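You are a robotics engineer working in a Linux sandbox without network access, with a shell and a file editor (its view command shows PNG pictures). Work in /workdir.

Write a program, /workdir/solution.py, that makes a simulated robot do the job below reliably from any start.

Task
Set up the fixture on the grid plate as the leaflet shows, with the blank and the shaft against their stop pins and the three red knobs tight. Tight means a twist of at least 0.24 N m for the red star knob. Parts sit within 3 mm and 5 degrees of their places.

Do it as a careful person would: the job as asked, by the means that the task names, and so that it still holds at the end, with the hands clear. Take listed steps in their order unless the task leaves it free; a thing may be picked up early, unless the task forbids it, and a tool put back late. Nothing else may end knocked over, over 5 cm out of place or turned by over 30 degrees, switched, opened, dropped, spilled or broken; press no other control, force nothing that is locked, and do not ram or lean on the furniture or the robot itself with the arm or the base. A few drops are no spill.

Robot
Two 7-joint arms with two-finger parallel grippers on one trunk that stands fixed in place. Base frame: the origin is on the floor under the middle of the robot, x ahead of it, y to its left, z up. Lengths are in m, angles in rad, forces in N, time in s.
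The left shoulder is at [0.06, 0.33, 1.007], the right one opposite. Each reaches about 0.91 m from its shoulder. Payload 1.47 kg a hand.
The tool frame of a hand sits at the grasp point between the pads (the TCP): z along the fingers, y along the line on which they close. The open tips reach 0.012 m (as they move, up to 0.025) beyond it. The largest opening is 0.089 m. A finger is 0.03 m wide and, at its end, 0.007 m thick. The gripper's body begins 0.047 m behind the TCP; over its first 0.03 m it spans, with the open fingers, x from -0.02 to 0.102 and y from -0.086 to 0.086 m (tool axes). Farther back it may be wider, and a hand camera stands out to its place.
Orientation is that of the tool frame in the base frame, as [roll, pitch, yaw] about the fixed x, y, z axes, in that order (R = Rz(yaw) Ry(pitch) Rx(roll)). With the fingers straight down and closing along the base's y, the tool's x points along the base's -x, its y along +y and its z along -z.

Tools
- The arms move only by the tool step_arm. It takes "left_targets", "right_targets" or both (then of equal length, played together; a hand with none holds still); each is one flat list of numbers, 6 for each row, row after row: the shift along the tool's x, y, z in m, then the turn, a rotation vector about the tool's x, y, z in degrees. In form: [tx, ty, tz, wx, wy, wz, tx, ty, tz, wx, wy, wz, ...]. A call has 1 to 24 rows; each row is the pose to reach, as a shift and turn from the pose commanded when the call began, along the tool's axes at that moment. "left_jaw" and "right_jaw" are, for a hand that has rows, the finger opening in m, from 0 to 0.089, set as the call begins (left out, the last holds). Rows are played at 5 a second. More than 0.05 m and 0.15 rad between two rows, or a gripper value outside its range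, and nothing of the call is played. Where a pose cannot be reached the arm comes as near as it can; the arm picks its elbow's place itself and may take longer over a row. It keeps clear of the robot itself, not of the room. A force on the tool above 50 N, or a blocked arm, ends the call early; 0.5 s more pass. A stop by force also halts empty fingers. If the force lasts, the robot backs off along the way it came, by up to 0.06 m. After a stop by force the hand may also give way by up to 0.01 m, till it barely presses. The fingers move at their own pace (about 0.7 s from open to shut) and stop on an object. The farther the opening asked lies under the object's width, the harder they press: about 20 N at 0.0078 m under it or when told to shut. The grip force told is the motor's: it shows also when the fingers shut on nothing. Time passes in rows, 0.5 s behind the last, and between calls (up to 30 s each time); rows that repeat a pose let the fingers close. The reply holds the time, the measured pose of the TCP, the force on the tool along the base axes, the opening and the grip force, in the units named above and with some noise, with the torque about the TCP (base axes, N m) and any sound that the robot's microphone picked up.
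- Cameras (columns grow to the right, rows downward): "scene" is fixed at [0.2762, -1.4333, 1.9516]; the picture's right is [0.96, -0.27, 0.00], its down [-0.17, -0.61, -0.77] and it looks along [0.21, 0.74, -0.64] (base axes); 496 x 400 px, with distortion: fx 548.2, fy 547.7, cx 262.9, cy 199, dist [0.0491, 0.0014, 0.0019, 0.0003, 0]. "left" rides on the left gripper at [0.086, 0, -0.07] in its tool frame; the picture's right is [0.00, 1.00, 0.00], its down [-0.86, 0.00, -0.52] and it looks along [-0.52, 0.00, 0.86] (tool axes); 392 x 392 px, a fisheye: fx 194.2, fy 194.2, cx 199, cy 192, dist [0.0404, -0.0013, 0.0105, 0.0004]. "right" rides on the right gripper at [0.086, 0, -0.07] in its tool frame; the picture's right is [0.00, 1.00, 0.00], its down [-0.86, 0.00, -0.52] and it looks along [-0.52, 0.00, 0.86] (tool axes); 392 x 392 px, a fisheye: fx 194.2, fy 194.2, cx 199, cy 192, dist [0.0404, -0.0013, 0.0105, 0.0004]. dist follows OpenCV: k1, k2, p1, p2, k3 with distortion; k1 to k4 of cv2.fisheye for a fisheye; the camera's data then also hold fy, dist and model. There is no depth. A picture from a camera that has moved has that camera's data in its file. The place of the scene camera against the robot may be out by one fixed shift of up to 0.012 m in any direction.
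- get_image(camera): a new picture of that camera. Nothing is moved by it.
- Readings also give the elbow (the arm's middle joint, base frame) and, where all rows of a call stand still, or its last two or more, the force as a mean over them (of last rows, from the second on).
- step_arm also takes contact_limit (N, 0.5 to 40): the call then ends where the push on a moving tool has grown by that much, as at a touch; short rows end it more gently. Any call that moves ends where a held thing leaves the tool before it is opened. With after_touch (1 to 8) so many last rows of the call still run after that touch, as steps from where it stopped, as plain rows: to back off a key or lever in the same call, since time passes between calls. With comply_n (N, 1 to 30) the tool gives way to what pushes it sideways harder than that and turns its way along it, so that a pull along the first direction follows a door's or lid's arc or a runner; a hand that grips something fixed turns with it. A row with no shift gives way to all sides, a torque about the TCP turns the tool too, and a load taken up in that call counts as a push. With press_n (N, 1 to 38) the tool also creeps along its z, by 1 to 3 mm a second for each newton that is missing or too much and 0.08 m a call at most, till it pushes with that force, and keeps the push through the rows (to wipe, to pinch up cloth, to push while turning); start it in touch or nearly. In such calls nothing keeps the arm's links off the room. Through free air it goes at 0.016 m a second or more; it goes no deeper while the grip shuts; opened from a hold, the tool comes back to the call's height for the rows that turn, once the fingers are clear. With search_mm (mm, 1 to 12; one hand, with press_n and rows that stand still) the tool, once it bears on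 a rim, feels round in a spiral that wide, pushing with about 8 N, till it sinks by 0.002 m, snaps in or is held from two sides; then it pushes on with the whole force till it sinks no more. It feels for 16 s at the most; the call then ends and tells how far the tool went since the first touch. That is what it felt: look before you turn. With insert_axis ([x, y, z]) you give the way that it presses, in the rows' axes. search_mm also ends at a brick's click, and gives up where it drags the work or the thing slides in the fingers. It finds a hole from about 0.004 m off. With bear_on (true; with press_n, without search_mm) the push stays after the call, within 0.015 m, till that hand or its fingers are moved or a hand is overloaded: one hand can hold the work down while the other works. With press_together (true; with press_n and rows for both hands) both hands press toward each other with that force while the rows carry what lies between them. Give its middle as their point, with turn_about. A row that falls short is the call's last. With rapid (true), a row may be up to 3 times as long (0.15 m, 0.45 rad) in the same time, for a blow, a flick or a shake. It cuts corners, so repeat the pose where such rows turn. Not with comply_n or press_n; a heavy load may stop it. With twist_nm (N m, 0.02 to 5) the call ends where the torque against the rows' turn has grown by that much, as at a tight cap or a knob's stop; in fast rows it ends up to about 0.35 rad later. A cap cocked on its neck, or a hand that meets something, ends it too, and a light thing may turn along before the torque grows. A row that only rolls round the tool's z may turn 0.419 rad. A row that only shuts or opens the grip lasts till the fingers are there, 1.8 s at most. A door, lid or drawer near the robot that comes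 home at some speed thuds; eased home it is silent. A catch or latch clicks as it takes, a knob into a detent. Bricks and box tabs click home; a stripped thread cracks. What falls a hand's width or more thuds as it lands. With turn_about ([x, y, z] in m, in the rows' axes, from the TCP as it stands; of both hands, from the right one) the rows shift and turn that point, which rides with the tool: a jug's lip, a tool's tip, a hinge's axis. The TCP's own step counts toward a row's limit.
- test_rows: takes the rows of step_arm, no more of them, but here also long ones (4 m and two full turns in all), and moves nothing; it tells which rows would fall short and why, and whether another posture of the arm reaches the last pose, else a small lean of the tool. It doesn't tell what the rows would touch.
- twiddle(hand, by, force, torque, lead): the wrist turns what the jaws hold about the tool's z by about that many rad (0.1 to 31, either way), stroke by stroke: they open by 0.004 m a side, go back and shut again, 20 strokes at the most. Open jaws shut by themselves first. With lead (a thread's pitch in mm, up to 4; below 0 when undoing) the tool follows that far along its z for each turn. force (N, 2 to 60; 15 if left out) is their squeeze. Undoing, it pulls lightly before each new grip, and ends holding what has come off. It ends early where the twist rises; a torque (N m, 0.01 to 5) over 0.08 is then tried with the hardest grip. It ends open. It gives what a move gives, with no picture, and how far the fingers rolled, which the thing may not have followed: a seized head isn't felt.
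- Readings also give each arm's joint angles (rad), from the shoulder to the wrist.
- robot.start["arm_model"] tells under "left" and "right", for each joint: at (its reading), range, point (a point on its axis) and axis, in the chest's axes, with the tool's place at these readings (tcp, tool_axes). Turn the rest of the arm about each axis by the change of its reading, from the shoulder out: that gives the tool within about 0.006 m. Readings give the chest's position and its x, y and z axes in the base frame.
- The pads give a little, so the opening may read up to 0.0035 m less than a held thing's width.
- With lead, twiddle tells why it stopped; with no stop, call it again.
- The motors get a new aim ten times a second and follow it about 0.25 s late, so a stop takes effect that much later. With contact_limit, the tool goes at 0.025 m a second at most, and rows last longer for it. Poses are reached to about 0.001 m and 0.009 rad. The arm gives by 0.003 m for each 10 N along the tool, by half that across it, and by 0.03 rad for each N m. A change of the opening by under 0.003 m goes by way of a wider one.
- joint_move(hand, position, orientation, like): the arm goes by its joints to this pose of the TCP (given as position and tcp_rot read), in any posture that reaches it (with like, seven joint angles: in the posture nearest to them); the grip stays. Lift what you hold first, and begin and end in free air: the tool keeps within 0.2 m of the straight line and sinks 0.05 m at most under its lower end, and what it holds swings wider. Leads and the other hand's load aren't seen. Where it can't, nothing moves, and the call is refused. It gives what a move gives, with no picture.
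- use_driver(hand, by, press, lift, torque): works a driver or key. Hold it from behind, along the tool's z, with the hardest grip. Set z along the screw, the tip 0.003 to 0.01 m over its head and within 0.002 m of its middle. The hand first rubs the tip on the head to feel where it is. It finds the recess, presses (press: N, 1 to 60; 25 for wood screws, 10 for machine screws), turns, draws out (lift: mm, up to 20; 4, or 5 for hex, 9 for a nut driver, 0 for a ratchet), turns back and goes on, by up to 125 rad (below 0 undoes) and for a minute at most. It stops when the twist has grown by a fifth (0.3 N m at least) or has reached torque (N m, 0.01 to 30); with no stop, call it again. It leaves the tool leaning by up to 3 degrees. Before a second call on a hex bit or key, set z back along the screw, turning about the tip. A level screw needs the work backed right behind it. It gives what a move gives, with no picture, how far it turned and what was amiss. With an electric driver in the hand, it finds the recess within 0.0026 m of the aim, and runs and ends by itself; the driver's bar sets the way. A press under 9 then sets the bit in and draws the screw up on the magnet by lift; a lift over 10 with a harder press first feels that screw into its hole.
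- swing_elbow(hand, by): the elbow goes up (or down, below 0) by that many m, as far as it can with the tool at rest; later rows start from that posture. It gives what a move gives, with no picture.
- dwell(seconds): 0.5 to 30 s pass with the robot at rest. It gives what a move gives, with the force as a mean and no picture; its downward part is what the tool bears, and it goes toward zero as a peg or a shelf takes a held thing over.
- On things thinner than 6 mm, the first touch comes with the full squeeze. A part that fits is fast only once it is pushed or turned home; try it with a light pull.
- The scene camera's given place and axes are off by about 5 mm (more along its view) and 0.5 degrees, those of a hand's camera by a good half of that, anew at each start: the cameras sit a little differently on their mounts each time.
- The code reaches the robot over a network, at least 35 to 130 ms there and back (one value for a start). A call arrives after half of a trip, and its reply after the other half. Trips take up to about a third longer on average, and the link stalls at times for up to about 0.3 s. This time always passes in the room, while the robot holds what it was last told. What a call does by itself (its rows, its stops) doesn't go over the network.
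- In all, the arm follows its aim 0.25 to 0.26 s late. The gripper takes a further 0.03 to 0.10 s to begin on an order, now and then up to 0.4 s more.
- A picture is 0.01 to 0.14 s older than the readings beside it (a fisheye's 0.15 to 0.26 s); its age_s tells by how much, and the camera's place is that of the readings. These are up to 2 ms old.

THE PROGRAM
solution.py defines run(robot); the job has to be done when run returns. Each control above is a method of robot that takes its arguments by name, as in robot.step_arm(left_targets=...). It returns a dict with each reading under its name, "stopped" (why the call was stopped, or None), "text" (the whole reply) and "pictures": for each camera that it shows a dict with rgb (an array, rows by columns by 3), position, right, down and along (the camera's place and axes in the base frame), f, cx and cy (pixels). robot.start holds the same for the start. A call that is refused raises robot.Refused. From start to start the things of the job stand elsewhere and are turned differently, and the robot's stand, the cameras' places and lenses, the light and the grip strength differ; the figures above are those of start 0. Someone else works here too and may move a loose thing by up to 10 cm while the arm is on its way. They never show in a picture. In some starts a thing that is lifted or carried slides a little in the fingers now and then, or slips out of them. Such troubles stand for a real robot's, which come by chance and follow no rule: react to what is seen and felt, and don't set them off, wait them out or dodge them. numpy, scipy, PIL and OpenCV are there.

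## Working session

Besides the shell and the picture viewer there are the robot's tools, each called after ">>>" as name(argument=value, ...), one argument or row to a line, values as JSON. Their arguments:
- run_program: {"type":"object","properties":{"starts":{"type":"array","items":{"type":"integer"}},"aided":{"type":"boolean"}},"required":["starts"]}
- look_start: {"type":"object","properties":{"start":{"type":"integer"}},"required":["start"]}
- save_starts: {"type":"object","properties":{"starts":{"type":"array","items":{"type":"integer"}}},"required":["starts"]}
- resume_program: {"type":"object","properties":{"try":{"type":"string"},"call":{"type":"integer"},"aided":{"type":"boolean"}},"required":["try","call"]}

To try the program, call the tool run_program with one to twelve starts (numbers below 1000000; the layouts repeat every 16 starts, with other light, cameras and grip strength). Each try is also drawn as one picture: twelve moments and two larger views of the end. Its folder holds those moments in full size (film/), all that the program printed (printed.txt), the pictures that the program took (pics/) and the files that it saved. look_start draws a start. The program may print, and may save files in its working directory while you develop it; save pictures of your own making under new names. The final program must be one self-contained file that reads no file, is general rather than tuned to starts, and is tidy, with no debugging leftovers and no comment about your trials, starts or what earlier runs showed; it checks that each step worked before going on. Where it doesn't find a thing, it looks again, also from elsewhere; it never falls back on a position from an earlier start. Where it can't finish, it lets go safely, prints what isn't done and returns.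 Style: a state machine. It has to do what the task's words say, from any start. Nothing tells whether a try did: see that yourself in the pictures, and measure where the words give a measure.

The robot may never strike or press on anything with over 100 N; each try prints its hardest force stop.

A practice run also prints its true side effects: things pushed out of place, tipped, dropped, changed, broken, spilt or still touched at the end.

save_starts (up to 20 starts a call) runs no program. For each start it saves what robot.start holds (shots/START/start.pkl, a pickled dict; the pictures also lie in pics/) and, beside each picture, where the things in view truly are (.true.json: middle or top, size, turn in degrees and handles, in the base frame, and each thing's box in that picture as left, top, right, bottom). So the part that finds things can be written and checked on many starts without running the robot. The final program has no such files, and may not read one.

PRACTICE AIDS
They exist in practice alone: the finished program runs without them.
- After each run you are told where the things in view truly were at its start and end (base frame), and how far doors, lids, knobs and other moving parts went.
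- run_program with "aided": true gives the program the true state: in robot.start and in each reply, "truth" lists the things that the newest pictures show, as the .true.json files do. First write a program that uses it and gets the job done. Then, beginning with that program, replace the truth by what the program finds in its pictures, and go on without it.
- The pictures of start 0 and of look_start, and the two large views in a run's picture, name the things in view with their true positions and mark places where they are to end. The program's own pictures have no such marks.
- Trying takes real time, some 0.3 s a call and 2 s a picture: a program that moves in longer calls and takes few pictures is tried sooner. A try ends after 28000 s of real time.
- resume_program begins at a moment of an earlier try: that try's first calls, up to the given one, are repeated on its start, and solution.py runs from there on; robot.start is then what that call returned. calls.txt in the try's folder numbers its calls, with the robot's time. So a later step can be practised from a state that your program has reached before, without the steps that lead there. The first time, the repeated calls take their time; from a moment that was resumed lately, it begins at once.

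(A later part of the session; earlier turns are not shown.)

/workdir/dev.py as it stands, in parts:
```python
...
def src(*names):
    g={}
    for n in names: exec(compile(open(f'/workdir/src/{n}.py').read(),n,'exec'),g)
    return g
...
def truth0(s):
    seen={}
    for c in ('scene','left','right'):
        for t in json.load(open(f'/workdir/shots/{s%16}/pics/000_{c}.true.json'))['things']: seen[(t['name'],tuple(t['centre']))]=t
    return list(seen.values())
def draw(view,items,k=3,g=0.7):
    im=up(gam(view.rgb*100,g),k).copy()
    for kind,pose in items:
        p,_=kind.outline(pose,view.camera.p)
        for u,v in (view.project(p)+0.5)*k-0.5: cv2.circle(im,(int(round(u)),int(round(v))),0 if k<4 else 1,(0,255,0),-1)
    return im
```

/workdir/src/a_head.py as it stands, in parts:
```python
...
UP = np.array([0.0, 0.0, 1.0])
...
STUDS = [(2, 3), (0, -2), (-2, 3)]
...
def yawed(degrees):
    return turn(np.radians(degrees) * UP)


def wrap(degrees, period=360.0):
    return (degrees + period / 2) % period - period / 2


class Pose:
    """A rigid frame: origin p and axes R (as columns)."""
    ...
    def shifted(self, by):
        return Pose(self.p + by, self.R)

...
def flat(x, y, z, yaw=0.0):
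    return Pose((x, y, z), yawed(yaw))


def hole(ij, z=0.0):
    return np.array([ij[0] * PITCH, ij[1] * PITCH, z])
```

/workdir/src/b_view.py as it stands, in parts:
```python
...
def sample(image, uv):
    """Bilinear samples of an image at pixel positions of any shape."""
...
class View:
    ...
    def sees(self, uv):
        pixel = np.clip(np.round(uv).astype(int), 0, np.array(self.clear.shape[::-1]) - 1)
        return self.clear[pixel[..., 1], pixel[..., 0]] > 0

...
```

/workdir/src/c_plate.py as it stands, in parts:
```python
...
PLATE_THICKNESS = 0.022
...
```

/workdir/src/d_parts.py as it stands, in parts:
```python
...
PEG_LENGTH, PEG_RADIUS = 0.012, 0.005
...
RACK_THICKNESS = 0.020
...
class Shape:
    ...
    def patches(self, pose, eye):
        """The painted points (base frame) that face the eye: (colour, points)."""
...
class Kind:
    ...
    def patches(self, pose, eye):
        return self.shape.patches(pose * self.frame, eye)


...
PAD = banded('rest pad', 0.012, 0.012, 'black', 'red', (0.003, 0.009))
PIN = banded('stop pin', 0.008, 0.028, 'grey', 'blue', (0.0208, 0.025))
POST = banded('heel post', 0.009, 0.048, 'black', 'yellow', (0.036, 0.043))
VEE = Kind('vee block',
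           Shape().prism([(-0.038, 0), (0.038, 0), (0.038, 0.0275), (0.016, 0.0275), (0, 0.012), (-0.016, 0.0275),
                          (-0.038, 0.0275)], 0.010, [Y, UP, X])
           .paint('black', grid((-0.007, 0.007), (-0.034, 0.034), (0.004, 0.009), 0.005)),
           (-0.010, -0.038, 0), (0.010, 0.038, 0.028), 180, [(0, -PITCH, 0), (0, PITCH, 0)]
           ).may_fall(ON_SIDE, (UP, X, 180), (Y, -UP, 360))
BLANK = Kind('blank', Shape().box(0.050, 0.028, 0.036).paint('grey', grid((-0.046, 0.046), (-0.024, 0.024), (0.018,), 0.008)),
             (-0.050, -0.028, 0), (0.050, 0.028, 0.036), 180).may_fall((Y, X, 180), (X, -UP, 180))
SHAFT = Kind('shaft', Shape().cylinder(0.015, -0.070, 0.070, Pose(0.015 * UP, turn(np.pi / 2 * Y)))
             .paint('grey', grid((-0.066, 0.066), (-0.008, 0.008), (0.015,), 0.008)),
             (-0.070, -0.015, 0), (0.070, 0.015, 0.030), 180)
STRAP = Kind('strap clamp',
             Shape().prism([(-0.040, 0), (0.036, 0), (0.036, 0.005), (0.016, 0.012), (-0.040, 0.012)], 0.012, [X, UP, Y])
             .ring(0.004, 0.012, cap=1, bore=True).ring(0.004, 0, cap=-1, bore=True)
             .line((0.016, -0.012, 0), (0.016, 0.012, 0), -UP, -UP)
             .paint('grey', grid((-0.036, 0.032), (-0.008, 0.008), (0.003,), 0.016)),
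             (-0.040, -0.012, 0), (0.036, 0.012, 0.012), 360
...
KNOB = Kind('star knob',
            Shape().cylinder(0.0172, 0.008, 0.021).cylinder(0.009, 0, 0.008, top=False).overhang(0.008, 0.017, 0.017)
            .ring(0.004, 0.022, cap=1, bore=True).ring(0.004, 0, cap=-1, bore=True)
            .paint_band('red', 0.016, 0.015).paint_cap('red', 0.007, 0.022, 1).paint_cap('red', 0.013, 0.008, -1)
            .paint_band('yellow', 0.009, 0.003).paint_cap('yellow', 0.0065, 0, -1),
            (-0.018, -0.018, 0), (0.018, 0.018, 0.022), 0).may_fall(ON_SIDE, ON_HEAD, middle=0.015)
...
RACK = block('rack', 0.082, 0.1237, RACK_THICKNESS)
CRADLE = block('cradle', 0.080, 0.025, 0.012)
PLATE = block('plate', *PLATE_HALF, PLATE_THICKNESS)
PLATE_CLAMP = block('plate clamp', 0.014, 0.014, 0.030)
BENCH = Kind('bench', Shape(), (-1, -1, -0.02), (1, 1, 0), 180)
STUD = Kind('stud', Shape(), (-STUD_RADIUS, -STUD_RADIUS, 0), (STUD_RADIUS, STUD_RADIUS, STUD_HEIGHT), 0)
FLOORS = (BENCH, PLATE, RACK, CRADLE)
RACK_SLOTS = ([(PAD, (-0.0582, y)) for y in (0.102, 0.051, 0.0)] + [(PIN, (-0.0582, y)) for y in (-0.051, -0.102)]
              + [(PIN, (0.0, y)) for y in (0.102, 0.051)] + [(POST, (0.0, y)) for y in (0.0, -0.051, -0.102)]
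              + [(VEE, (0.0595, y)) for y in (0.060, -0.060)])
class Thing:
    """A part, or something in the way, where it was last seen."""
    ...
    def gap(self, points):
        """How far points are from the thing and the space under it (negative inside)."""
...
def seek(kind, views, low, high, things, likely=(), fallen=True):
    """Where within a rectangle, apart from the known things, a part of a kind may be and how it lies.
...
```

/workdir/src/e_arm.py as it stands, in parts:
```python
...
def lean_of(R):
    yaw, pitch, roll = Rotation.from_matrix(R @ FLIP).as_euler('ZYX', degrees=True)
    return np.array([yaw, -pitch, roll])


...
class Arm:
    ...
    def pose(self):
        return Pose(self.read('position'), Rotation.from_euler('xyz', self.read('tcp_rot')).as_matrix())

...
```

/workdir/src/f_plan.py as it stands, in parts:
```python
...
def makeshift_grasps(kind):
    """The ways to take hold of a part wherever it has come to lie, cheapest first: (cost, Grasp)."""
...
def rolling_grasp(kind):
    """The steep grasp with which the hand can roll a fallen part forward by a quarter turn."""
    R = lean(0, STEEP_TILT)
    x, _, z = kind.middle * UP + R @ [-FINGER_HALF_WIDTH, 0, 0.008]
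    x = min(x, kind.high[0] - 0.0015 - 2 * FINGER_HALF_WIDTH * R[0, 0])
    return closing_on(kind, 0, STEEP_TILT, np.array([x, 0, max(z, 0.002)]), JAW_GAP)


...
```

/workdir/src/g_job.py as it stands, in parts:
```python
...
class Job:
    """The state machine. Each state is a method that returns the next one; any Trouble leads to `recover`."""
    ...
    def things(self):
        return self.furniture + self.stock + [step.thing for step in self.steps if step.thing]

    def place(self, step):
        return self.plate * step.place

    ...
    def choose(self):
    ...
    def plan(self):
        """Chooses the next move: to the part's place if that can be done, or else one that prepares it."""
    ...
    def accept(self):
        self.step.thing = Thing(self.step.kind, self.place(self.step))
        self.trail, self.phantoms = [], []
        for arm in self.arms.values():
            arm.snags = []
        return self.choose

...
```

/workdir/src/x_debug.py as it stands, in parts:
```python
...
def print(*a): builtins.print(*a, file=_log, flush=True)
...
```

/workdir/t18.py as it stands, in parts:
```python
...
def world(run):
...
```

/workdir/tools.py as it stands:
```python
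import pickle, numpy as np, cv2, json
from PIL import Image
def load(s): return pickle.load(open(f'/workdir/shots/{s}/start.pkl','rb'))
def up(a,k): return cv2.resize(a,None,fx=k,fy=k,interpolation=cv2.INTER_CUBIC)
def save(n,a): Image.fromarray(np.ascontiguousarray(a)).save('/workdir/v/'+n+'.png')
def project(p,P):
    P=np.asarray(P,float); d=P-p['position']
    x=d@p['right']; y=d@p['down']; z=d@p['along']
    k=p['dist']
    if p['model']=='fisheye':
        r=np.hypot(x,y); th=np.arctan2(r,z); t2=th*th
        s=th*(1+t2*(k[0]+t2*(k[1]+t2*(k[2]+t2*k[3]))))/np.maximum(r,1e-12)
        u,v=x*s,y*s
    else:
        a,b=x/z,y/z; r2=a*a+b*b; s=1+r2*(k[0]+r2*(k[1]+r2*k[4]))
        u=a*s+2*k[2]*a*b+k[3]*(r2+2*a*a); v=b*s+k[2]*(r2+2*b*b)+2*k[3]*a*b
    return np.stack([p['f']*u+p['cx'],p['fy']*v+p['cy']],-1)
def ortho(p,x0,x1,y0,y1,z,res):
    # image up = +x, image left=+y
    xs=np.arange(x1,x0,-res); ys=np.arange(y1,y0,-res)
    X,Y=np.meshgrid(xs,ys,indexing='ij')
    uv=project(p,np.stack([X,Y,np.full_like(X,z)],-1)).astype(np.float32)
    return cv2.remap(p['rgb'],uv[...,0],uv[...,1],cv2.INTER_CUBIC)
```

```bash
cd /workdir && cat > t19.py <<'E'
from dev import *
import time,builtins
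g=src('a_head','b_view','c_plate','d_parts','e_arm','f_plan','g_job'); g['builtins']=builtins; globals().update(g)
np.set_printoptions(precision=3,suppress=True,linewidth=200)
LOG=[]
g['print']=lambda *a: LOG.append(a)
class Fake:
    Refused=KeyError
    def __init__(s,st): s.start=load(st)
def job_for(s):
    J=Job(Fake(s)); T=truth0(s)
    J.plate=flat(0.72,-0.08,0.762); foot=J.plate.shifted(-PLATE_THICKNESS*UP)
    J.furniture=[Thing(BENCH,foot),Thing(PLATE,foot)]+[Thing(PLATE_CLAMP,foot*flat(0,side*0.160,0)) for side in (-1,1)]+[Thing(STUD,J.plate*Pose(hole(ij))) for ij in STUDS]
    pads=[t for t in T if 'pad' in t['name']]; yaw=wrap(pads[0]['yaw']+90,180)
    c=np.mean([t['centre'] for t in pads],0); rack=flat(*(c-yawed(yaw)@[-0.0582,0.051,0])[:2],0.74,yaw)
    J.furniture.append(Thing(RACK,rack)); J.stock=[Thing(k,rack*flat(*xy,RACK_THICKNESS)) for k,xy in RACK_SLOTS]
    for t in T:
        c=np.array(t['centre'])
        if 'blank' in t['name']: J.stock.append(Thing(BLANK,flat(*c[:2],0.74,t['yaw']+90)))
        if 'shaft' in t['name']:
            J.stock.append(Thing(SHAFT,flat(*c[:2],0.748,t['yaw']+90))); J.cradle=flat(*c[:2],0.74,t['yaw']+90); J.furniture.append(Thing(CRADLE,J.cradle))
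        if 'strap' in t['name']: J.stock.append(Thing(STRAP,flat(*c[:2],0.74,t['yaw'])))
        if 'knob' in t['name']: J.stock.append(Thing(KNOB,flat(*c[:2],0.74)))
    rng=np.random.default_rng(s)
    for k in (STRAP,KNOB):
        while sum(t.kind is k for t in J.stock)<3:
            t=Thing(k,flat(rng.uniform(.55,.72),rng.uniform(-.55,-.27),0.74,-90))
            if min(o.gap(t.pose(k.points)).min() for o in J.things() if o.kind is not BENCH)>0.02: J.stock.append(t)
    J.straps_checked=True
    return J
def do_plan(J):
    t=time.time(); J.plan(); dt=time.time()-t; m=J.move
    a=lean_of((m.start*m.grasp.tool).R); b=lean_of((m.end*m.grasp.tool).R)
    return f"{J.step.kind.name.split()[-1][:5]}:{J.arrival.__name__[:4]}:{m.arm.name[0]}{m.cost:.1f}/t{a[1]:.0f}({dt:.0f}s)"
if __name__=='__main__':
  for s in map(int,sys.argv[1:]):
    J=job_for(s); out=[]
    for _ in range(30):
        if J.choose().__name__!='plan': break
        try: out.append(do_plan(J))
        except Trouble as e: out.append(f'TROUBLE {J.step} {e}'); break
        m=J.move; J.stock.remove(m.thing); J.stray=None
        if J.arrival.__name__=='set_down': J.stray=Thing(m.thing.kind,m.end); J.stock.append(J.stray)
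        elif J.step.kind.pegs and np.linalg.norm(m.end.p-J.place(J.step).p)>0.001: J.stock.append(Thing(J.step.kind,m.end)); out[-1]+='RELAY'
        else: J.accept()
    builtins.print(s,' '.join(out),flush=True)
E
(OMP_NUM_THREADS=1 python3 t19.py 0 1 2 3 4 5 6 7 > /tmp/a.txt 2>&1 &  OMP_NUM_THREADS=1 python3 t19.py 8 9 10 11 12 13 14 15 > /tmp/b.txt 2>&1; wait); cat /tmp/a.txt /tmp/b.txt
```

```text
0 pad:inse:l0.2/t20(0s) pad:inse:r0.2/t20(0s) pad:inse:l0.8/t8(1s) pin:inse:r0.2/t25(0s) pin:inse:r0.7/t45(1s) pin:inse:l0.5/t35(1s) pin:inse:l0.5/t35(1s) post:inse:l1.0/t40(0s) post:inse:r0.4/t15(0s) post:inse:l0.0/t-0(0s) block:inse:l4.3/t35(0s)RELAY block:inse:r2.4/t8(0s) block:inse:l0.4/t35(0s) shaft:lay_:r3.0/t30(0s) blank:lay_:r0.4/t35(0s) clamp:slip:r2.1/t35(0s) clamp:slip:r0.9/t20(0s) clamp:slip:l0.2/t20(0s) knob:scre:r1.7/t40(1s) knob:scre:r0.9/t-0(0s) knob:scre:r0.9/t-0(0s)
1 pad:inse:l0.2/t20(0s) pad:inse:r0.3/t30(0s) pad:inse:l0.8/t8(1s) pin:inse:r0.2/t25(0s) pin:inse:r0.7/t45(0s) pin:inse:l0.5/t35(1s) pin:inse:l0.5/t35(1s) post:inse:l1.0/t40(0s) post:inse:r0.7/t40(0s) post:inse:l0.0/t-0(0s) block:inse:l4.3/t35(0s)RELAY block:inse:r2.4/t8(0s) block:inse:l0.4/t35(0s) shaft:lay_:r2.7/t15(0s) blank:lay_:r0.4/t35(0s) clamp:slip:r1.8/t35(0s) clamp:slip:r1.0/t20(0s) clamp:slip:l0.4/t25(0s) knob:scre:r1.7/t40(1s) knob:scre:r0.9/t-0(0s) knob:scre:r0.9/t-0(0s)
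2 pad:inse:l0.2/t20(0s) pad:inse:r0.3/t35(0s) pad:inse:l0.8/t8(1s) pin:inse:r0.2/t25(0s) pin:inse:r0.7/t45(0s) pin:inse:l0.5/t35(1s) pin:inse:l0.5/t35(1s) post:inse:l1.0/t40(0s) post:inse:r0.7/t45(0s) post:inse:l0.0/t-0(0s) block:inse:l4.3/t35(0s)RELAY block:inse:r2.4/t8(0s) block:inse:l0.5/t35(0s) shaft:lay_:r2.7/t15(0s) blank:lay_:r0.4/t35(0s) clamp:slip:r1.9/t35(0s) clamp:slip:r0.9/t20(0s) clamp:slip:r0.7/t15(0s) knob:scre:r1.7/t40(1s) knob:scre:r0.9/t-0(0s) knob:scre:r0.9/t-0(0s)
3 pad:inse:l0.2/t20(0s) pad:inse:l0.6/t30(0s) pad:inse:l0.8/t8(1s) pin:inse:r0.2/t25(0s) pin:inse:r0.7/t45(0s) pin:inse:l0.5/t35(1s) pin:inse:l0.5/t35(1s) post:inse:l1.0/t40(0s) post:inse:r0.6/t25(0s) post:inse:l0.0/t-0(0s) block:inse:l4.3/t35(0s)RELAY block:inse:r2.4/t8(0s) block:inse:l0.4/t35(0s) shaft:lay_:r2.8/t15(0s) blank:lay_:r0.4/t35(0s) clamp:slip:r2.0/t35(0s) clamp:slip:r0.9/t20(0s) clamp:slip:r0.6/t15(0s) knob:scre:r1.7/t40(1s) knob:scre:r0.9/t-0(0s) knob:scre:r0.9/t-0(0s)
4 pad:inse:l0.2/t20(0s) pad:inse:r0.3/t30(0s) pad:inse:l0.8/t8(1s) pin:inse:r0.2/t25(0s) pin:inse:r0.7/t45(0s) pin:inse:l0.5/t35(1s) pin:inse:l0.5/t35(1s) post:inse:l1.0/t40(0s) post:inse:r0.6/t30(0s) post:inse:l0.0/t-0(0s) block:inse:l4.3/t35(0s)RELAY block:inse:r2.4/t8(0s) block:inse:l0.4/t35(0s) shaft:lay_:r2.8/t15(0s) blank:lay_:r0.4/t35(0s) clamp:slip:r1.8/t35(0s) clamp:slip:r1.0/t20(0s) clamp:slip:r0.6/t15(0s) knob:scre:r1.7/t40(1s) knob:scre:r0.9/t-0(0s) knob:scre:r0.9/t-0(0s)
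5 pad:inse:l0.2/t20(0s) pad:inse:l0.6/t30(0s) pad:inse:l0.8/t8(1s) pin:inse:r0.2/t25(0s) pin:inse:r0.7/t45(0s) pin:inse:l0.5/t35(1s) pin:inse:l0.5/t35(1s) post:inse:l1.0/t40(0s) post:inse:r0.7/t40(0s) post:inse:l0.0/t-0(0s) block:inse:l4.3/t35(0s)RELAY block:inse:r2.4/t8(0s) block:inse:l0.4/t35(0s) shaft:lay_:r2.7/t15(0s) blank:lay_:r0.4/t35(0s) clamp:slip:r2.1/t35(0s) clamp:slip:r1.0/t20(0s) clamp:slip:r0.7/t15(0s) knob:scre:r1.7/t40(1s) knob:scre:r0.9/t-0(0s) knob:scre:r0.9/t-0(0s)
6 pad:inse:l0.2/t20(0s) pad:inse:r0.3/t25(0s) pad:inse:l0.8/t8(1s) pin:inse:r0.2/t25(0s) pin:inse:r0.7/t45(0s) pin:inse:l0.5/t35(1s) pin:inse:l0.5/t35(1s) post:inse:l1.0/t40(0s) post:inse:r0.7/t40(0s) post:inse:l0.0/t-0(0s) block:inse:l4.4/t35(0s)RELAY block:inse:r2.4/t8(0s) block:inse:l0.5/t35(0s) shaft:lay_:r2.8/t25(0s) blank:lay_:r1.0/t40(0s) clamp:slip:r2.0/t35(0s) clamp:slip:r1.0/t20(0s) clamp:slip:r0.7/t15(0s) knob:scre:r1.7/t40(1s) knob:scre:r0.9/t-0(0s) knob:scre:r0.9/t-0(0s)
7 pad:inse:l0.2/t20(0s) pad:inse:l0.6/t30(0s) pad:inse:l0.8/t8(1s) pin:inse:r0.2/t30(0s) pin:inse:r0.7/t45(0s) pin:inse:l0.5/t35(1s) pin:inse:l0.5/t35(1s) post:inse:l1.0/t40(0s) post:inse:r0.7/t40(0s) post:inse:l0.0/t-0(0s) block:inse:l4.3/t35(0s)RELAY block:inse:r2.4/t8(0s) block:inse:l0.4/t35(0s) shaft:lay_:r2.8/t15(0s) blank:lay_:r0.4/t35(0s) clamp:slip:r1.9/t35(0s) clamp:slip:r1.0/t20(0s) clamp:slip:r0.9/t15(0s) knob:scre:r1.7/t40(1s) knob:scre:r0.9/t-0(0s) knob:scre:r0.9/t-0(0s)
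8 pad:inse:l0.2/t20(0s) pad:inse:r0.3/t35(0s) pad:inse:l0.8/t8(1s) pin:inse:r0.2/t25(0s) pin:inse:r0.7/t45(0s) pin:inse:l0.5/t35(1s) pin:inse:l0.5/t35(1s) post:inse:l1.0/t40(0s) post:inse:r0.7/t45(0s) post:inse:l0.0/t-0(0s) block:inse:l4.3/t35(0s)RELAY block:inse:r2.4/t8(0s) block:inse:l0.5/t35(0s) shaft:lay_:r3.2/t45(0s) blank:lay_:r0.4/t35(0s) clamp:slip:r2.0/t35(0s) clamp:slip:r1.0/t20(0s) clamp:slip:r0.7/t15(0s) knob:scre:r1.7/t40(1s) knob:scre:r0.9/t-0(0s) knob:scre:r0.9/t-0(0s)
9 pad:inse:l0.2/t20(0s) pad:inse:r0.2/t25(0s) pad:inse:l0.8/t8(1s) pin:inse:r0.2/t25(0s) pin:inse:r0.7/t45(0s) pin:inse:l0.5/t35(1s) pin:inse:l0.5/t35(1s) post:inse:l1.0/t40(0s) post:inse:r0.6/t25(0s) post:inse:l0.0/t-0(0s) block:inse:l4.3/t35(0s)RELAY block:inse:r2.4/t8(0s) block:inse:l0.4/t35(0s) shaft:lay_:r3.0/t35(0s) blank:lay_:r0.4/t35(0s) clamp:slip:r2.1/t35(0s) clamp:slip:r0.9/t20(0s) clamp:slip:l0.4/t35(0s) knob:scre:r1.7/t40(1s) knob:scre:r0.9/t-0(0s) knob:scre:r0.9/t-0(0s)
10 pad:inse:l0.2/t20(0s) pad:inse:r0.6/t45(0s) pad:inse:l0.8/t8(1s) pin:inse:r0.2/t30(0s) pin:inse:r0.7/t45(0s) pin:inse:l0.5/t35(1s) pin:inse:l0.5/t35(1s) post:inse:l1.0/t40(0s) post:inse:r0.7/t45(0s) post:inse:l0.0/t-0(0s) block:inse:l4.3/t35(0s)RELAY block:inse:r2.4/t8(0s) block:inse:l0.4/t35(0s) shaft:lay_:r2.7/t15(0s) blank:lay_:r0.7/t35(0s) clamp:slip:r2.1/t35(0s) clamp:slip:r0.9/t20(0s) clamp:slip:r0.6/t15(0s) knob:scre:r1.7/t40(1s) knob:scre:r0.9/t-0(0s) knob:scre:r0.9/t-0(0s)
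11 pad:inse:l0.2/t20(0s) pad:inse:r0.5/t40(0s) pad:inse:l0.8/t8(1s) pin:inse:r0.2/t25(0s) pin:inse:r0.7/t45(0s) pin:inse:l0.5/t35(1s) pin:inse:l0.5/t35(1s) post:inse:l1.0/t40(0s) post:inse:r0.6/t30(0s) post:inse:l0.0/t-0(0s) block:inse:l4.3/t35(0s)RELAY block:inse:r2.4/t8(0s) block:inse:l0.4/t35(0s) shaft:lay_:r2.9/t30(0s) blank:lay_:r0.4/t35(0s) clamp:slip:r2.2/t35(0s) clamp:slip:r0.9/t20(0s) clamp:slip:r0.6/t15(0s) knob:scre:r1.7/t40(1s) knob:scre:r0.9/t-0(0s) knob:scre:r0.9/t-0(0s)
12 pad:inse:l0.2/t20(0s) pad:inse:l0.6/t30(0s) pad:inse:l0.8/t8(1s) pin:inse:r0.2/t25(0s) pin:inse:r0.7/t45(0s) pin:inse:l0.5/t35(1s) pin:inse:l0.5/t35(1s) post:inse:l1.0/t40(0s) post:inse:r0.9/t45(0s) post:inse:l0.0/t-0(0s) block:inse:l4.3/t35(0s)RELAY block:inse:r2.4/t8(0s) block:inse:l0.4/t35(0s) shaft:lay_:r2.7/t15(0s) blank:lay_:r0.4/t35(0s) clamp:slip:r1.8/t35(0s) clamp:slip:r0.9/t20(0s) clamp:slip:r1.0/t15(0s) knob:scre:r1.7/t40(1s) knob:scre:r0.9/t-0(0s) knob:scre:r0.9/t-0(0s)
13 pad:inse:l0.2/t20(0s) pad:inse:r0.4/t35(0s) pad:inse:l0.8/t8(1s) pin:inse:r0.2/t25(0s) pin:inse:r0.7/t45(0s) pin:inse:l0.5/t35(1s) pin:inse:l0.5/t35(1s) post:inse:l1.0/t40(0s) post:inse:r0.7/t40(0s) post:inse:l0.0/t-0(0s) block:inse:l4.3/t35(0s)RELAY block:inse:r2.4/t8(0s) block:inse:l0.4/t35(0s) shaft:lay_:r3.1/t35(0s) blank:lay_:r0.4/t35(0s) clamp:slip:r1.8/t35(0s) clamp:slip:r0.9/t20(0s) clamp:slip:r0.7/t15(0s) knob:scre:r1.7/t40(1s) knob:scre:r0.9/t-0(0s) knob:scre:r0.9/t-0(0s)
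14 pad:inse:l0.2/t20(0s) pad:inse:r0.4/t30(0s) pad:inse:l0.8/t8(1s) pin:inse:r0.2/t25(0s) pin:inse:r0.7/t45(0s) pin:inse:l0.5/t35(1s) pin:inse:l0.5/t35(1s) post:inse:l1.0/t40(0s) post:inse:r0.7/t40(0s) post:inse:l0.0/t-0(0s) block:inse:l4.3/t35(0s)RELAY block:inse:r2.4/t8(0s) block:inse:l0.4/t35(0s) shaft:lay_:r3.0/t35(0s) blank:lay_:r0.4/t35(0s) clamp:slip:r2.5/t35(0s) clamp:slip:r2.9/t20(0s) clamp:slip:r0.7/t15(0s) knob:scre:r1.7/t40(1s) knob:scre:r0.9/t-0(0s) knob:scre:r0.9/t-0(0s)
15 pad:inse:l0.2/t20(0s) pad:inse:r0.3/t30(0s) pad:inse:l0.8/t8(1s) pin:inse:r0.2/t25(0s) pin:inse:r0.7/t45(0s) pin:inse:l0.5/t35(1s) pin:inse:l0.5/t35(1s) post:inse:l1.0/t40(0s) post:inse:r0.6/t30(0s) post:inse:l0.0/t-0(0s) block:inse:l4.3/t35(0s)RELAY block:inse:r2.4/t8(0s) block:inse:l0.4/t35(0s) shaft:lay_:r4.6/t45(0s) blank:lay_:r0.4/t35(0s) clamp:slip:r1.9/t35(0s) clamp:slip:r0.9/t20(0s) clamp:slip:r0.9/t15(0s) knob:scre:r1.7/t40(1s) knob:scre:r0.9/t-0(0s) knob:scre:r0.9/t-0(0s)
```

```bash
cd /workdir && cat > t20.py <<'E'
from t19 import *
KINDS=[PAD,PIN,POST,VEE,SHAFT,BLANK,STRAP,KNOB]
def rekind(kind,pose):
    """the way of lying that a part at this pose has"""
    P=pose*kind.frame; up=kind.upright; down=P.R.T@-UP
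    best=None
    for w in [up]+up.fallen:
        wd=w.frame.R.T@-UP
        if up.period==0 : score=-abs(wd[2]-down[2])
        else: score=wd@down if up.period==360 or abs(down[2])>0.7 and up is not BLANK else abs(wd@down)
        if best is None or score>best[0]+1e-6: best=(score,w)
    w=best[1]
    # yaw: match the axis
    if up.period==0 or up is VEE:
        a=P.R[:,2] if abs(down[2])<0.7 else P.R[:,0]; b=w.frame.R[:,2] if abs(down[2])<0.7 else w.frame.R[:,0]
    else:
        k=0 if abs(down[0])<0.7 else 2; a=P.R[:,k]; b=w.frame.R[:,k]
    yaw=np.degrees(np.arctan2(a[1],a[0])-np.arctan2(b[1],b[0]))
    c=P(up.middle*UP); z=0.74+PEG_LENGTH*bool(w.pegs)+0.008*(up is SHAFT)
    return Thing(w,flat(c[0],c[1],z,yaw))
def advance(J,kind):
    for st in J.steps:
        if st.kind is kind: J.step=st; return
        J.stock.remove(next(t for t in J.stock if t.kind is st.kind)); st.thing=Thing(st.kind,J.place(st))
if __name__=='__main__':
  rng=np.random.default_rng(int(sys.argv[1]))
  for kind in KINDS:
    print(kind.name,[None if rolling_grasp(w) is None else round(rolling_grasp(w).width,3) for w in kind.fallen],[len(makeshift_grasps(w)) for w in [kind]+kind.fallen])
    for wi,w in enumerate([kind]+kind.fallen):
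      for rep in range(int(sys.argv[2])):
        s=rng.integers(16); J=job_for(s); advance(J,kind)
        src_=next(t for t in J.stock if t.kind is kind); J.stock.remove(src_)
        for _ in range(1000):
            a=rng.uniform(0,1)**2; c=src_.pose.p*(1-a)+J.place(J.step).p*a+rng.normal(0,0.03,3)
            if c[0]<0.53: continue
            floor=max((f for f in J.furniture if f.kind in FLOORS and f.gap(np.array([[c[0],c[1],0.7]]))[0]<0),key=lambda f:f.top)
            t=Thing(w,flat(c[0],c[1],floor.top+PEG_LENGTH*bool(w.pegs),rng.uniform(0,360)))
            if min(o.gap(t.pose(w.points)).min() for o in J.things() if o is not floor and o.kind is not BENCH)>0.0005: break
        J.stray=t; J.stock.append(t); out=[]
        for _ in range(7):
            try: out.append(do_plan(J))
            except Trouble as e: out.append(f'TROUBLE'); break
            if J.arrival.__name__!='set_down': break
            m=J.move; J.stock.remove(m.thing); J.stray=rekind(m.thing.kind,m.end); J.stock.append(J.stray); out[-1]+='>w%d'%([kind]+kind.fallen).index(J.stray.kind)
        print('  w',wi,'L',s,floor.kind.name,t.pose.p[:2],round(t.pose.yaw),' '.join(o.split(':',1)[-1] for o in out),flush=True)
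E
(OMP_NUM_THREADS=1 timeout 550 python3 t20.py 1 2 > /tmp/a.txt 2>&1 &  OMP_NUM_THREADS=1 timeout 550 python3 t20.py 2 2 > /tmp/b.txt 2>&1; wait); cat /tmp/a.txt; grep -v '^[a-z]' /tmp/b.txt | grep -c . ; grep -B0 'TROUBLE\|^[a-z]' /tmp/b.txt | cut -c1-100
```

```text
rest pad [np.float64(0.024), np.float64(0.024)] [54, 406, 30]
  w 0 L 7 plate [0.753 0.009] 152 inse:l0.2/t25(0s)
  w 0 L 8 bench [0.71  0.129] -89 inse:l0.3/t20(0s)
  w 1 L 13 rack [0.634 0.352] -136 set_:l0.8/t-0(1s)>w1 set_:r0.2/t66(0s)>w0 inse:l0.2/t20(0s)
  w 1 L 8 bench [0.739 0.166] -170 set_:l2.8/t15(1s)>w1 set_:l0.6/t66(0s)>w0 inse:l0.2/t20(0s)
  w 2 L 13 bench [0.708 0.12 ] 53 set_:l1.0/t-0(1s)>w2 set_:r0.2/t66(0s)>w1 set_:l0.6/t66(0s)>w0 inse:l0.2/t20(0s)
  w 2 L 7 rack [0.708 0.353] -44 set_:l1.5/t15(2s)>w2 set_:r0.2/t66(0s)>w1 set_:l0.6/t66(0s)>w0 inse:l0.2/t20(0s)
stop pin [np.float64(0.016), np.float64(0.016)] [92, 440, 72]
  w 0 L 4 rack [0.652 0.151] -59 inse:r0.2/t25(0s)
  w 0 L 7 rack [0.651 0.227] -13 inse:r0.4/t35(0s)
  w 1 L 14 bench [0.672 0.082] 9 TROUBLE
  w 1 L 2 plate [ 0.744 -0.017] -111 TROUBLE
  w 2 L 11 rack [0.668 0.143] 38 set_:l1.5/t-0(3s)>w2 set_:r0.3/t66(0s)>w1 set_:r0.2/t66(0s)>w0 inse:r0.2/t25(0s)
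  w 2 L 2 plate [0.724 0.022] 155 set_:l1.6/t25(2s)>w2 set_:r0.3/t66(0s)>w1 set_:r0.2/t66(0s)>w0 inse:r0.2/t25(0s)
heel post [np.float64(0.018), np.float64(0.018)] [96, 464, 70]
  w 0 L 14 bench [0.862 0.008] 93 inse:l2.8/t45(0s)
  w 0 L 13 bench [0.776 0.118] 152 inse:l1.0/t40(0s)
  w 1 L 7 bench [0.814 0.203] 102 set_:l4.9/t25(1s)>w1 set_:r0.2/t66(0s)>w0 inse:l1.0/t40(0s)
  w 1 L 10 rack [0.697 0.176] 48 set_:l2.2/t66(0s)>w0 inse:l1.0/t40(0s)
  w 2 L 14 bench [0.754 0.086] 54 set_:l3.4/t35(3s)>w2 set_:r0.3/t66(0s)>w1 set_:r0.2/t66(0s)>w0 inse:l1.0/t40(0s)
  w 2 L 8 plate [0.825 0.011] 45 set_:l3.4/t66(0s)>w1 set_:r1.0/t-0(1s)>w1 set_:l0.6/t66(0s)>w0 inse:l1.0/t40(0s)
vee block [np.float64(0.076), np.float64(0.076), np.float64(0.02)] [326, 624, 264, 632]
  w 0 L 15 rack [0.718 0.342] 140 inse:l4.4/t35(0s)
  w 0 L 11 plate [ 0.752 -0.063] 111 set_:r0.5/t15(0s)>w0 inse:r2.2/t8(0s)
  w 1 L 2 rack [0.737 0.152] 6 set_:l1.6/t25(1s)>w1 set_:l1.3/t66(0s)>w0 inse:r2.1/t8(0s)
  w 1 L 6 rack [0.718 0.306] 0 set_:l1.7/t15(1s)>w1 set_:l1.3/t66(0s)>w0 inse:r2.1/t8(0s)
  w 2 L 6 rack [0.653 0.347] -75 set_:l1.6/t66(0s)>w1 set_:r1.9/t15(1s)>w1 set_:r0.2/t66(0s)>w0 inse:r2.1/t8(0s)
  w 2 L 4 rack [0.718 0.254] 162 set_:l0.9/t-0(1s)>w2 set_:r0.4/t66(0s)>w1 set_:l1.4/t15(1s)>w1 set_:l1.3/t66(0s)>w0 inse:r2.1/t8(0s)
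  w 3 L 15 plate [ 0.76  -0.085] -22 set_:r0.8/t25(1s)>w3 set_:r0.4/t66(0s)>w0 inse:r2.1/t8(0s)
  w 3 L 15 rack [0.686 0.331] -144 set_:l0.8/t-0(1s)>w3 set_:r0.6/t66(0s)>w0 inse:r2.1/t8(0s)
shaft [] [134]
  w 0 L 0 cradle [ 0.815 -0.506] -126 TROUBLE
  w 0 L 4 cradle [ 0.682 -0.5  ] 21 lay_:r2.8/t15(0s)
blank [np.float64(0.036), np.float64(0.056)] [180, 180, 356]
  w 0 L 1 bench [ 0.787 -0.294] -153 lay_:r0.4/t35(0s)
  w 0 L 10 bench [ 0.888 -0.351] -134 set_:r4.6/t55(0s)>w0 lay_:l1.8/t20(0s)
  w 1 L 6 bench [ 0.798 -0.3  ] -165 set_:r1.0/t15(1s)>w1 set_:r0.6/t66(0s)>w2 set_:l0.9/t66(0s)>w0 lay_:r1.9/t20(0s)
  w 1 L 3 bench [ 0.809 -0.324] -175 set_:r1.1/t25(1s)>w1 set_:r0.6/t66(0s)>w2 set_:l0.9/t66(0s)>w0 lay_:r1.9/t20(0s)
  w 2 L 11 bench [ 0.881 -0.327] 179 set_:r1.2/t45(1s)>w2 set_:l0.9/t66(0s)>w0 lay_:r1.9/t20(0s)
  w 2 L 4 bench [ 0.83  -0.322] -67 set_:r1.0/t25(1s)>w2 set_:l0.9/t66(0s)>w0 lay_:r1.9/t20(0s)
strap clamp [np.float64(0.024), np.float64(0.024), np.float64(0.012), np.float64(0.012)] [304, 452, 526, 598, 596]
  w 0 L 2 bench [ 0.64  -0.264] -164 slip:r3.8/t35(0s)
  w 0 L 14 bench [ 0.687 -0.295] -60 slip:r4.2/t30(0s)
  w 1 L 14 plate [ 0.665 -0.204] -160 set_:r1.0/t15(1s)>w1 set_:l0.7/t66(0s)>w2 set_:l0.6/t-0(1s)>w2 set_:l0.6/t66(0s)>w0 slip:r1.8/t35(0s)
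  w 1 L 5 plate [ 0.622 -0.2  ] -101 set_:r1.3/t15(1s)>w1 set_:l0.6/t66(0s)>w2 set_:l0.6/t-0(1s)>w2 set_:l0.6/t66(0s)>w0 slip:r1.8/t35(0s)
  w 2 L 3 bench [ 0.617 -0.252] -13 set_:r0.4/t-0(1s)>w2 set_:l0.6/t66(0s)>w0 slip:r1.8/t35(0s)
  w 2 L 6 plate [ 0.63  -0.192] -35 set_:r0.5/t66(0s)>w0 slip:l1.7/t35(0s)
  w 3 L 10 bench [ 0.566 -0.242] 95 set_:r1.3/t66(0s)>w2 set_:r0.7/t-0(1s)>w2 set_:r0.5/t66(0s)>w0 slip:l1.7/t35(0s)
  w 3 L 1 bench [ 0.573 -0.224] 59 set_:r0.4/t66(0s)>w2 set_:r0.7/t-0(1s)>w2 set_:r0.5/t66(0s)>w0 slip:l1.7/t35(0s)
  w 4 L 9 bench [ 0.587 -0.256] 129 set_:l0.9/t35(1s)>w4 set_:r0.4/t66(0s)>w2 set_:l0.6/t66(0s)>w0 slip:r1.8/t35(0s)
  w 4 L 4 bench [ 0.548 -0.195] -98 set_:l0.8/t15(1s)>w4 set_:l0.6/t66(0s)>w2 set_:r0.5/t-0(1s)>w2 set_:r0.5/t66(0s)>w0 slip:l1.7/t35(0s)
star knob [np.float64(0.034), np.float64(0.034)] [94, 492, 94]
  w 0 L 1 bench [ 0.614 -0.543] 15 scre:r1.7/t40(0s)
  w 0 L 2 plate [ 0.751 -0.21 ] 81 scre:r2.1/t40(0s)
  w 1 L 11 plate [ 0.755 -0.053] 108 set_:r5.3/t35(2s)>w1 set_:r0.4/t66(0s)>w0 scre:l1.7/t40(0s)
  w 1 L 1 cradle [ 0.673 -0.5  ] -174 set_:r0.9/t15(1s)>w1 set_:r0.4/t66(0s)>w0 scre:l1.7/t40(0s)
  w 2 L 5 bench [ 0.598 -0.291] 156 set_:r0.4/t66(0s)>w1 set_:l0.5/t-0(1s)>w1 set_:r0.4/t66(0s)>w0 scre:l1.7/t40(0s)
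  w 2 L 2 bench [ 0.628 -0.294] 85 set_:r0.4/t66(0s)>w1 set_:l0.5/t-0(1s)>w1 set_:r0.4/t66(0s)>w0 scre:l1.7/t40(0s)
50
rest pad [np.float64(0.024), np.float64(0.024)] [54, 406, 30]
--
  w 2 L 9 bench [0.662 0.088] -172 TROUBLE
--
stop pin [np.float64(0.016), np.float64(0.016)] [92, 440, 72]
--
heel post [np.float64(0.018), np.float64(0.018)] [96, 464, 70]
--
vee block [np.float64(0.076), np.float64(0.076), np.float64(0.02)] [326, 624, 264, 632]
--
shaft [] [134]
--
blank [np.float64(0.036), np.float64(0.056)] [180, 180, 356]
--
strap clamp [np.float64(0.024), np.float64(0.024), np.float64(0.012), np.float64(0.012)] [304, 452, 
--
star knob [np.float64(0.034), np.float64(0.034)] [94, 492, 94]
```

```bash
cd /workdir && ls -la runs/019_start*/*.pkl runs/018_start*/*.pkl runs/020*/*.pkl 2>&1 | awk '{print $5,$9}'; grep -n 'pic \|^==' runs/019_start2/log.txt | head -30; grep -n -A12 'survey_bench\|== survey' runs/019_start2/log.txt | grep 'pic \|found\|==' | head -30
```

```text
22917571 runs/018_start1/pics.pkl
22917565 runs/018_start2/pics.pkl
22917565 runs/018_start3/pics.pkl
22917571 runs/018_start4/pics.pkl
29891977 runs/019_start1/pics.pkl
11293359 runs/019_start10/pics.pkl
39057080 runs/019_start2/pics.pkl
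15478023 runs/019_start5/pics.pkl
36866492 runs/019_start6/pics.pkl
7108677 runs/019_start7/pics.pkl
11293359 runs/019_start8/pics.pkl
28962487 runs/019_start9/pics.pkl
7108669 runs/020_start19/pics.pkl
36732575 runs/020_start28/pics.pkl
1:== unfold None
4:== find_plate None
6:  #4 pic 0 right
8:  #6 pic 1 right
10:  #8 pic 2 right
12:  #10 pic 3 right
16:  #14 pic 4 left
18:  #16 pic 5 left
20:  #18 pic 6 left
22:  #20 pic 7 left
24:== choose None
25:== search_rack rest pad
27:  #22 pic 8 left
29:  #24 pic 9 left
30:== choose rest pad
31:== plan rest pad
33:== approach rest pad
35:  #26 pic 10 left
37:== pick rest pad
47:== carry rest pad
49:  #35 pic 11 left
52:== insert rest pad
59:== release rest pad
62:== check rest pad
63:  #43 pic 12 left
65:== choose rest pad
66:== plan rest pad
68:== approach rest pad
73:  #48 pic 13 right
75:== pick rest pad
```

```bash
cd /workdir && grep -n -A16 '== search_bench' runs/019_start2/log.txt | cut -c1-150 | head -24; cat > t21.py <<'E'
from t18 import *
import re
for run in sys.argv[1:]:
    P,view,plate,rack,F=world(run)
    idx=[i for i,p in enumerate(P) if 'search_bench' in p['tag']][:4]
    if not idx: print(run,'none'); continue
    V=[view(i) for i in idx]; low,high=plate([(-0.24,-0.62,0),(0.28,-0.07,0)]); stock=[]
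    T={(t['name'],tuple(t['centre'])):t for i in idx for t in P[i]['truth'] or []}.values()
    for kind,n in ((BLANK,1),(SHAFT,1),(KNOB,3),(STRAP,3)):
        t0=time.time(); R=seek(kind,V,low,high,F+stock,fallen=False); out=[]
        for k,(m,t) in enumerate(R[:n+1]):
            c=t.centre; q=min(T,key=lambda q:np.linalg.norm(np.array(q['centre'])-c))
            out.append(f"{m:.2f}{np.round(t.note,2).tolist()}d{np.round((np.array(q['centre'])-c)*1000,0).tolist() if np.linalg.norm(np.array(q['centre'])-c)<0.02 else '?'}")
            if k<n: stock.append(t)
        print(run,kind.name,f'{time.time()-t0:.0f}s',*out)
E
python3 t21.py 019_start2 019_start1 019_start6 019_start9
```

```text
508:== search_bench shaft
509-  #292 537.9 step l n22 [0.6112, 0.5299, 0.9872] [9.6, 11.8, -0.2] F[-0.3, -0.2, 0.8] T[-0.03, -0.05, 0.01] o0.0805 g0.1 q[-0.1, 0.2, -0.3, 1.8, 0
510-  #293 539.0 join l n0 [0.6104, 0.5301, 0.9873] [10.1, 11.9, 0.0] F[-0.8, 0.1, 0.2] T[0.03, 0.02, 0.0] o0.0805 g0.0 q[-0.3, 0.2, -0.1, 1.8, 0.1, 1
511-  #294 541.6 step r n10 [0.5187, -0.3387, 0.9124] [0.4, 28.2, -0.3] F[0.0, 1.3, 0.1] T[0.01, 0.03, 0.0] o0.088 g0.1 q[0.1, -0.2, -0.1, 2.6, -0.1, 
512-  #295 pic 49 right
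513-  #296 544.0 step r n8 [0.5406, -0.4805, 0.9099] [-0.1, 28.0, -0.2] F[0.2, 0.3, 0.1] T[-0.02, 0.0, 0.0] o0.088 g0.1 q[0.2, -0.0, -0.5, 2.4, 0.4, 0
514-  #297 pic 50 right
515-  #298 546.8 step r n10 [0.7408, -0.4397, 0.912] [-10.2, 29.6, 0.3] F[0.2, 0.0, 0.5] T[0.03, -0.03, 0.0] o0.088 g0.1 q[0.3, 0.6, -0.5, 1.7, 0.5, 0
516-  #299 pic 51 right
517-  #300 549.1 step r n8 [0.7196, -0.3208, 0.9115] [10.2, 30.2, -0.2] F[0.4, -0.7, -0.3] T[0.0, -0.02, 0.01] o0.088 g0.0 q[0.3, 0.4, -0.3, 1.9, 0.5,
518-  #301 pic 52 right
519-found blank [ 0.8328 -0.2738  0.7401] 17.71083884821906 0.8690758347511292
520-found shaft [ 0.7835 -0.4834  0.7631] 175.94030121496672 0.819070041179657
521-found star knob [ 0.5767 -0.5094  0.7401] 0.0 0.9143745601177216
522-found star knob [ 0.722  -0.417   0.7401] 0.0 0.8946429491043091
523-found star knob [ 0.6162 -0.4153  0.7401] 0.0 0.8777229189872742
524-found strap clamp [ 0.688  -0.3054  0.7401] 82.5893992898465 0.7769663333892822
019_start2 blank 3s 0.89[0.83, 0.99, 0.0]d[0.0, -0.0, -0.0] 0.61[0.37, 0.97, 0.0]d?
019_start2 shaft 7s 0.93[0.89, 0.98, 0.0]d[1.0, 0.0, -0.0]
019_start2 star knob 0s 0.97[0.95, 1.0, 0.0]d? 0.95[0.91, 1.0, 0.0]d? 0.94[0.89, 1.0, 0.0]d? 0.18[0.3, 0.01, 0.0]d?
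019_start2 strap clamp 3s 0.79[0.89, 0.64, 0.0]d? 0.76[0.75, 0.77, 0.0]d[-0.0, -2.0, -0.0] 0.75[0.85, 0.6, 0.0]d[0.0, -2.0, -0.0] 0.59[0.32, 1.0, 0.0]d?
019_start1 blank 3s 0.89[0.83, 0.99, 0.0]d[0.0, -0.0, 0.0] 0.62[0.37, 1.0, 0.0]d?
019_start1 shaft 7s 0.94[0.9, 0.98, 0.0]d[1.0, -1.0, 0.0] 0.60[0.33, 1.0, 0.0]d?
019_start1 star knob 0s 0.92[0.87, 1.0, 0.0]d? 0.91[0.86, 1.0, 0.0]d? 0.91[0.85, 1.0, 0.0]d? 0.19[0.31, 0.01, 0.0]d?
019_start1 strap clamp 3s 0.80[0.83, 0.76, 0.0]d[-0.0, -2.0, 0.0] 0.73[0.79, 0.64, 0.0]d[-1.0, -2.0, 0.0] 0.63[0.78, 0.42, 0.0]d? 0.59[0.32, 1.0, 0.0]d?
019_start6 blank 2s 0.87[0.78, 1.0, 0.0]d[1.0, 1.0, -0.0] 0.58[0.3, 1.0, 0.0]d?
019_start6 shaft 7s 0.90[0.85, 0.99, 0.0]d[2.0, 1.0, -0.0]
019_start6 star knob 1s 0.95[0.91, 1.0, 0.0]d? 0.93[0.89, 1.0, 0.0]d? 0.92[0.86, 1.0, 0.0]d? 0.17[0.28, 0.01, 0.0]d?
019_start6 strap clamp 3s 0.81[0.76, 0.89, 0.0]d[1.0, -1.0, -0.0] 0.77[0.79, 0.75, 0.0]d[0.0, -1.0, -0.0] 0.70[0.82, 0.51, 0.0]d? 0.60[0.33, 1.0, 0.0]d?
019_start9 blank 3s 0.92[0.86, 1.0, 0.0]d[0.0, 0.0, 0.0] 0.62[0.38, 0.99, 0.0]d?
019_start9 shaft 7s 0.85[0.76, 0.99, 0.0]d[0.0, 0.0, 0.0]
019_start9 star knob 0s 0.97[0.94, 1.0, 0.0]d? 0.95[0.92, 1.0, 0.0]d? 0.91[0.85, 1.0, 0.0]d? 0.19[0.32, 0.0, 0.0]d?
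019_start9 strap clamp 3s 0.84[0.91, 0.74, 0.0]d? 0.84[0.89, 0.76, 0.0]d[-1.0, -2.0, 0.0] 0.81[0.87, 0.71, 0.0]d[0.0, -2.0, 0.0] 0.63[0.38, 1.0, 0.0]d?
```

```bash
cd /workdir && cat > t22.py <<'E'
from t18 import *
np.set_printoptions(precision=2,suppress=True,linewidth=200)
ims=[]
for run in sys.argv[1:]:
    P,view,plate,rack,F=world(run)
    idx=[i for i,p in enumerate(P) if 'search_bench' in p['tag']][:4]
    V=[view(i) for i in idx]; low,high=plate([(-0.24,-0.62,0),(0.28,-0.07,0)]); stock=[]
    items=[]
    for kind,n in ((BLANK,1),(STRAP,3)):
        R=seek(kind,V,low,high,F+stock,fallen=False)
        for k,(m,t) in enumerate(R[:n+1]):
            items.append((kind,t.pose)); out=[]
            for v in V:
                for c,p in kind.patches(t.pose,v.camera.p):
                    uv=v.project(p); uv=uv[v.sees(uv)]
                    if len(uv): out.append(np.median(np.log(sample(v.rgb,uv)+0.12),0))
            print(run,kind.name,round(m,2),*out)
            if k<n: stock.append(t)
    ims.append(np.hstack([draw(v,items if k==0 else [],k=1) for k,v in enumerate(V)]))
save('a',np.vstack(ims))
E
python3 t22.py 019_start2 019_start1 019_start6
```

```text
019_start2 blank 0.89 [0.46 0.46 0.44] [0.49 0.49 0.47] [0.68 0.67 0.67] [0.74 0.71 0.71]
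019_start2 blank 0.61 [0.39 0.4  0.42] [0.31 0.31 0.33] [0.73 0.71 0.72]
019_start2 strap clamp 0.79 [-0.32 -0.28 -0.23] [-0.32 -0.28 -0.22] [-0.34 -0.31 -0.26] [-0.03 -0.04  0.02]
019_start2 strap clamp 0.76 [-0.27 -0.25 -0.2 ] [0.11 0.1  0.16] [-0.44 -0.38 -0.32]
019_start2 strap clamp 0.75 [-0.26 -0.24 -0.19] [-0.13 -0.13 -0.08] [-0.53 -0.5  -0.44] [-0.62 -0.58 -0.52]
019_start2 strap clamp 0.59 [0.48 0.48 0.48] [0.41 0.42 0.44] [0.53 0.51 0.53]
019_start1 blank 0.89 [0.42 0.43 0.41] [0.47 0.46 0.44] [0.74 0.71 0.71] [0.75 0.73 0.72]
019_start1 blank 0.62 [0.41 0.43 0.43] [0.38 0.39 0.39] [0.75 0.73 0.72]
019_start1 strap clamp 0.8 [0.13 0.13 0.18] [0.04 0.03 0.06] [-1.17 -1.01 -0.96]
019_start1 strap clamp 0.73 [-0.1  -0.09 -0.04] [-0.15 -0.14 -0.09] [-0.85 -0.78 -0.72] [-0.29 -0.27 -0.23]
019_start1 strap clamp 0.63 [-0.65 -0.59 -0.54] [-0.42 -0.38 -0.34] [0.34 0.33 0.38] [-0.69 -0.64 -0.6 ]
019_start1 strap clamp 0.59 [0.48 0.48 0.48] [0.5  0.49 0.49] [0.72 0.69 0.69]
019_start6 blank 0.87 [0.02 0.03 0.04] [0.38 0.4  0.39] [0.59 0.59 0.59] [0.54 0.56 0.55]
019_start6 blank 0.58 [0.41 0.42 0.43] [0.33 0.35 0.36] [0.8  0.77 0.77]
019_start6 strap clamp 0.81 [-0.1  -0.09 -0.03] [0.15 0.15 0.21]
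019_start6 strap clamp 0.77 [-0.24 -0.22 -0.16] [-0.22 -0.19 -0.14] [-0.14 -0.15 -0.08] [-0.07 -0.07 -0.02]
019_start6 strap clamp 0.7 [-0.38 -0.33 -0.29] [-0.66 -0.61 -0.55] [-0.23 -0.22 -0.16] [-0.08 -0.08 -0.03]
019_start6 strap clamp 0.6 [0.42 0.45 0.44] [0.59 0.59 0.6 ] [0.51 0.52 0.52]
```

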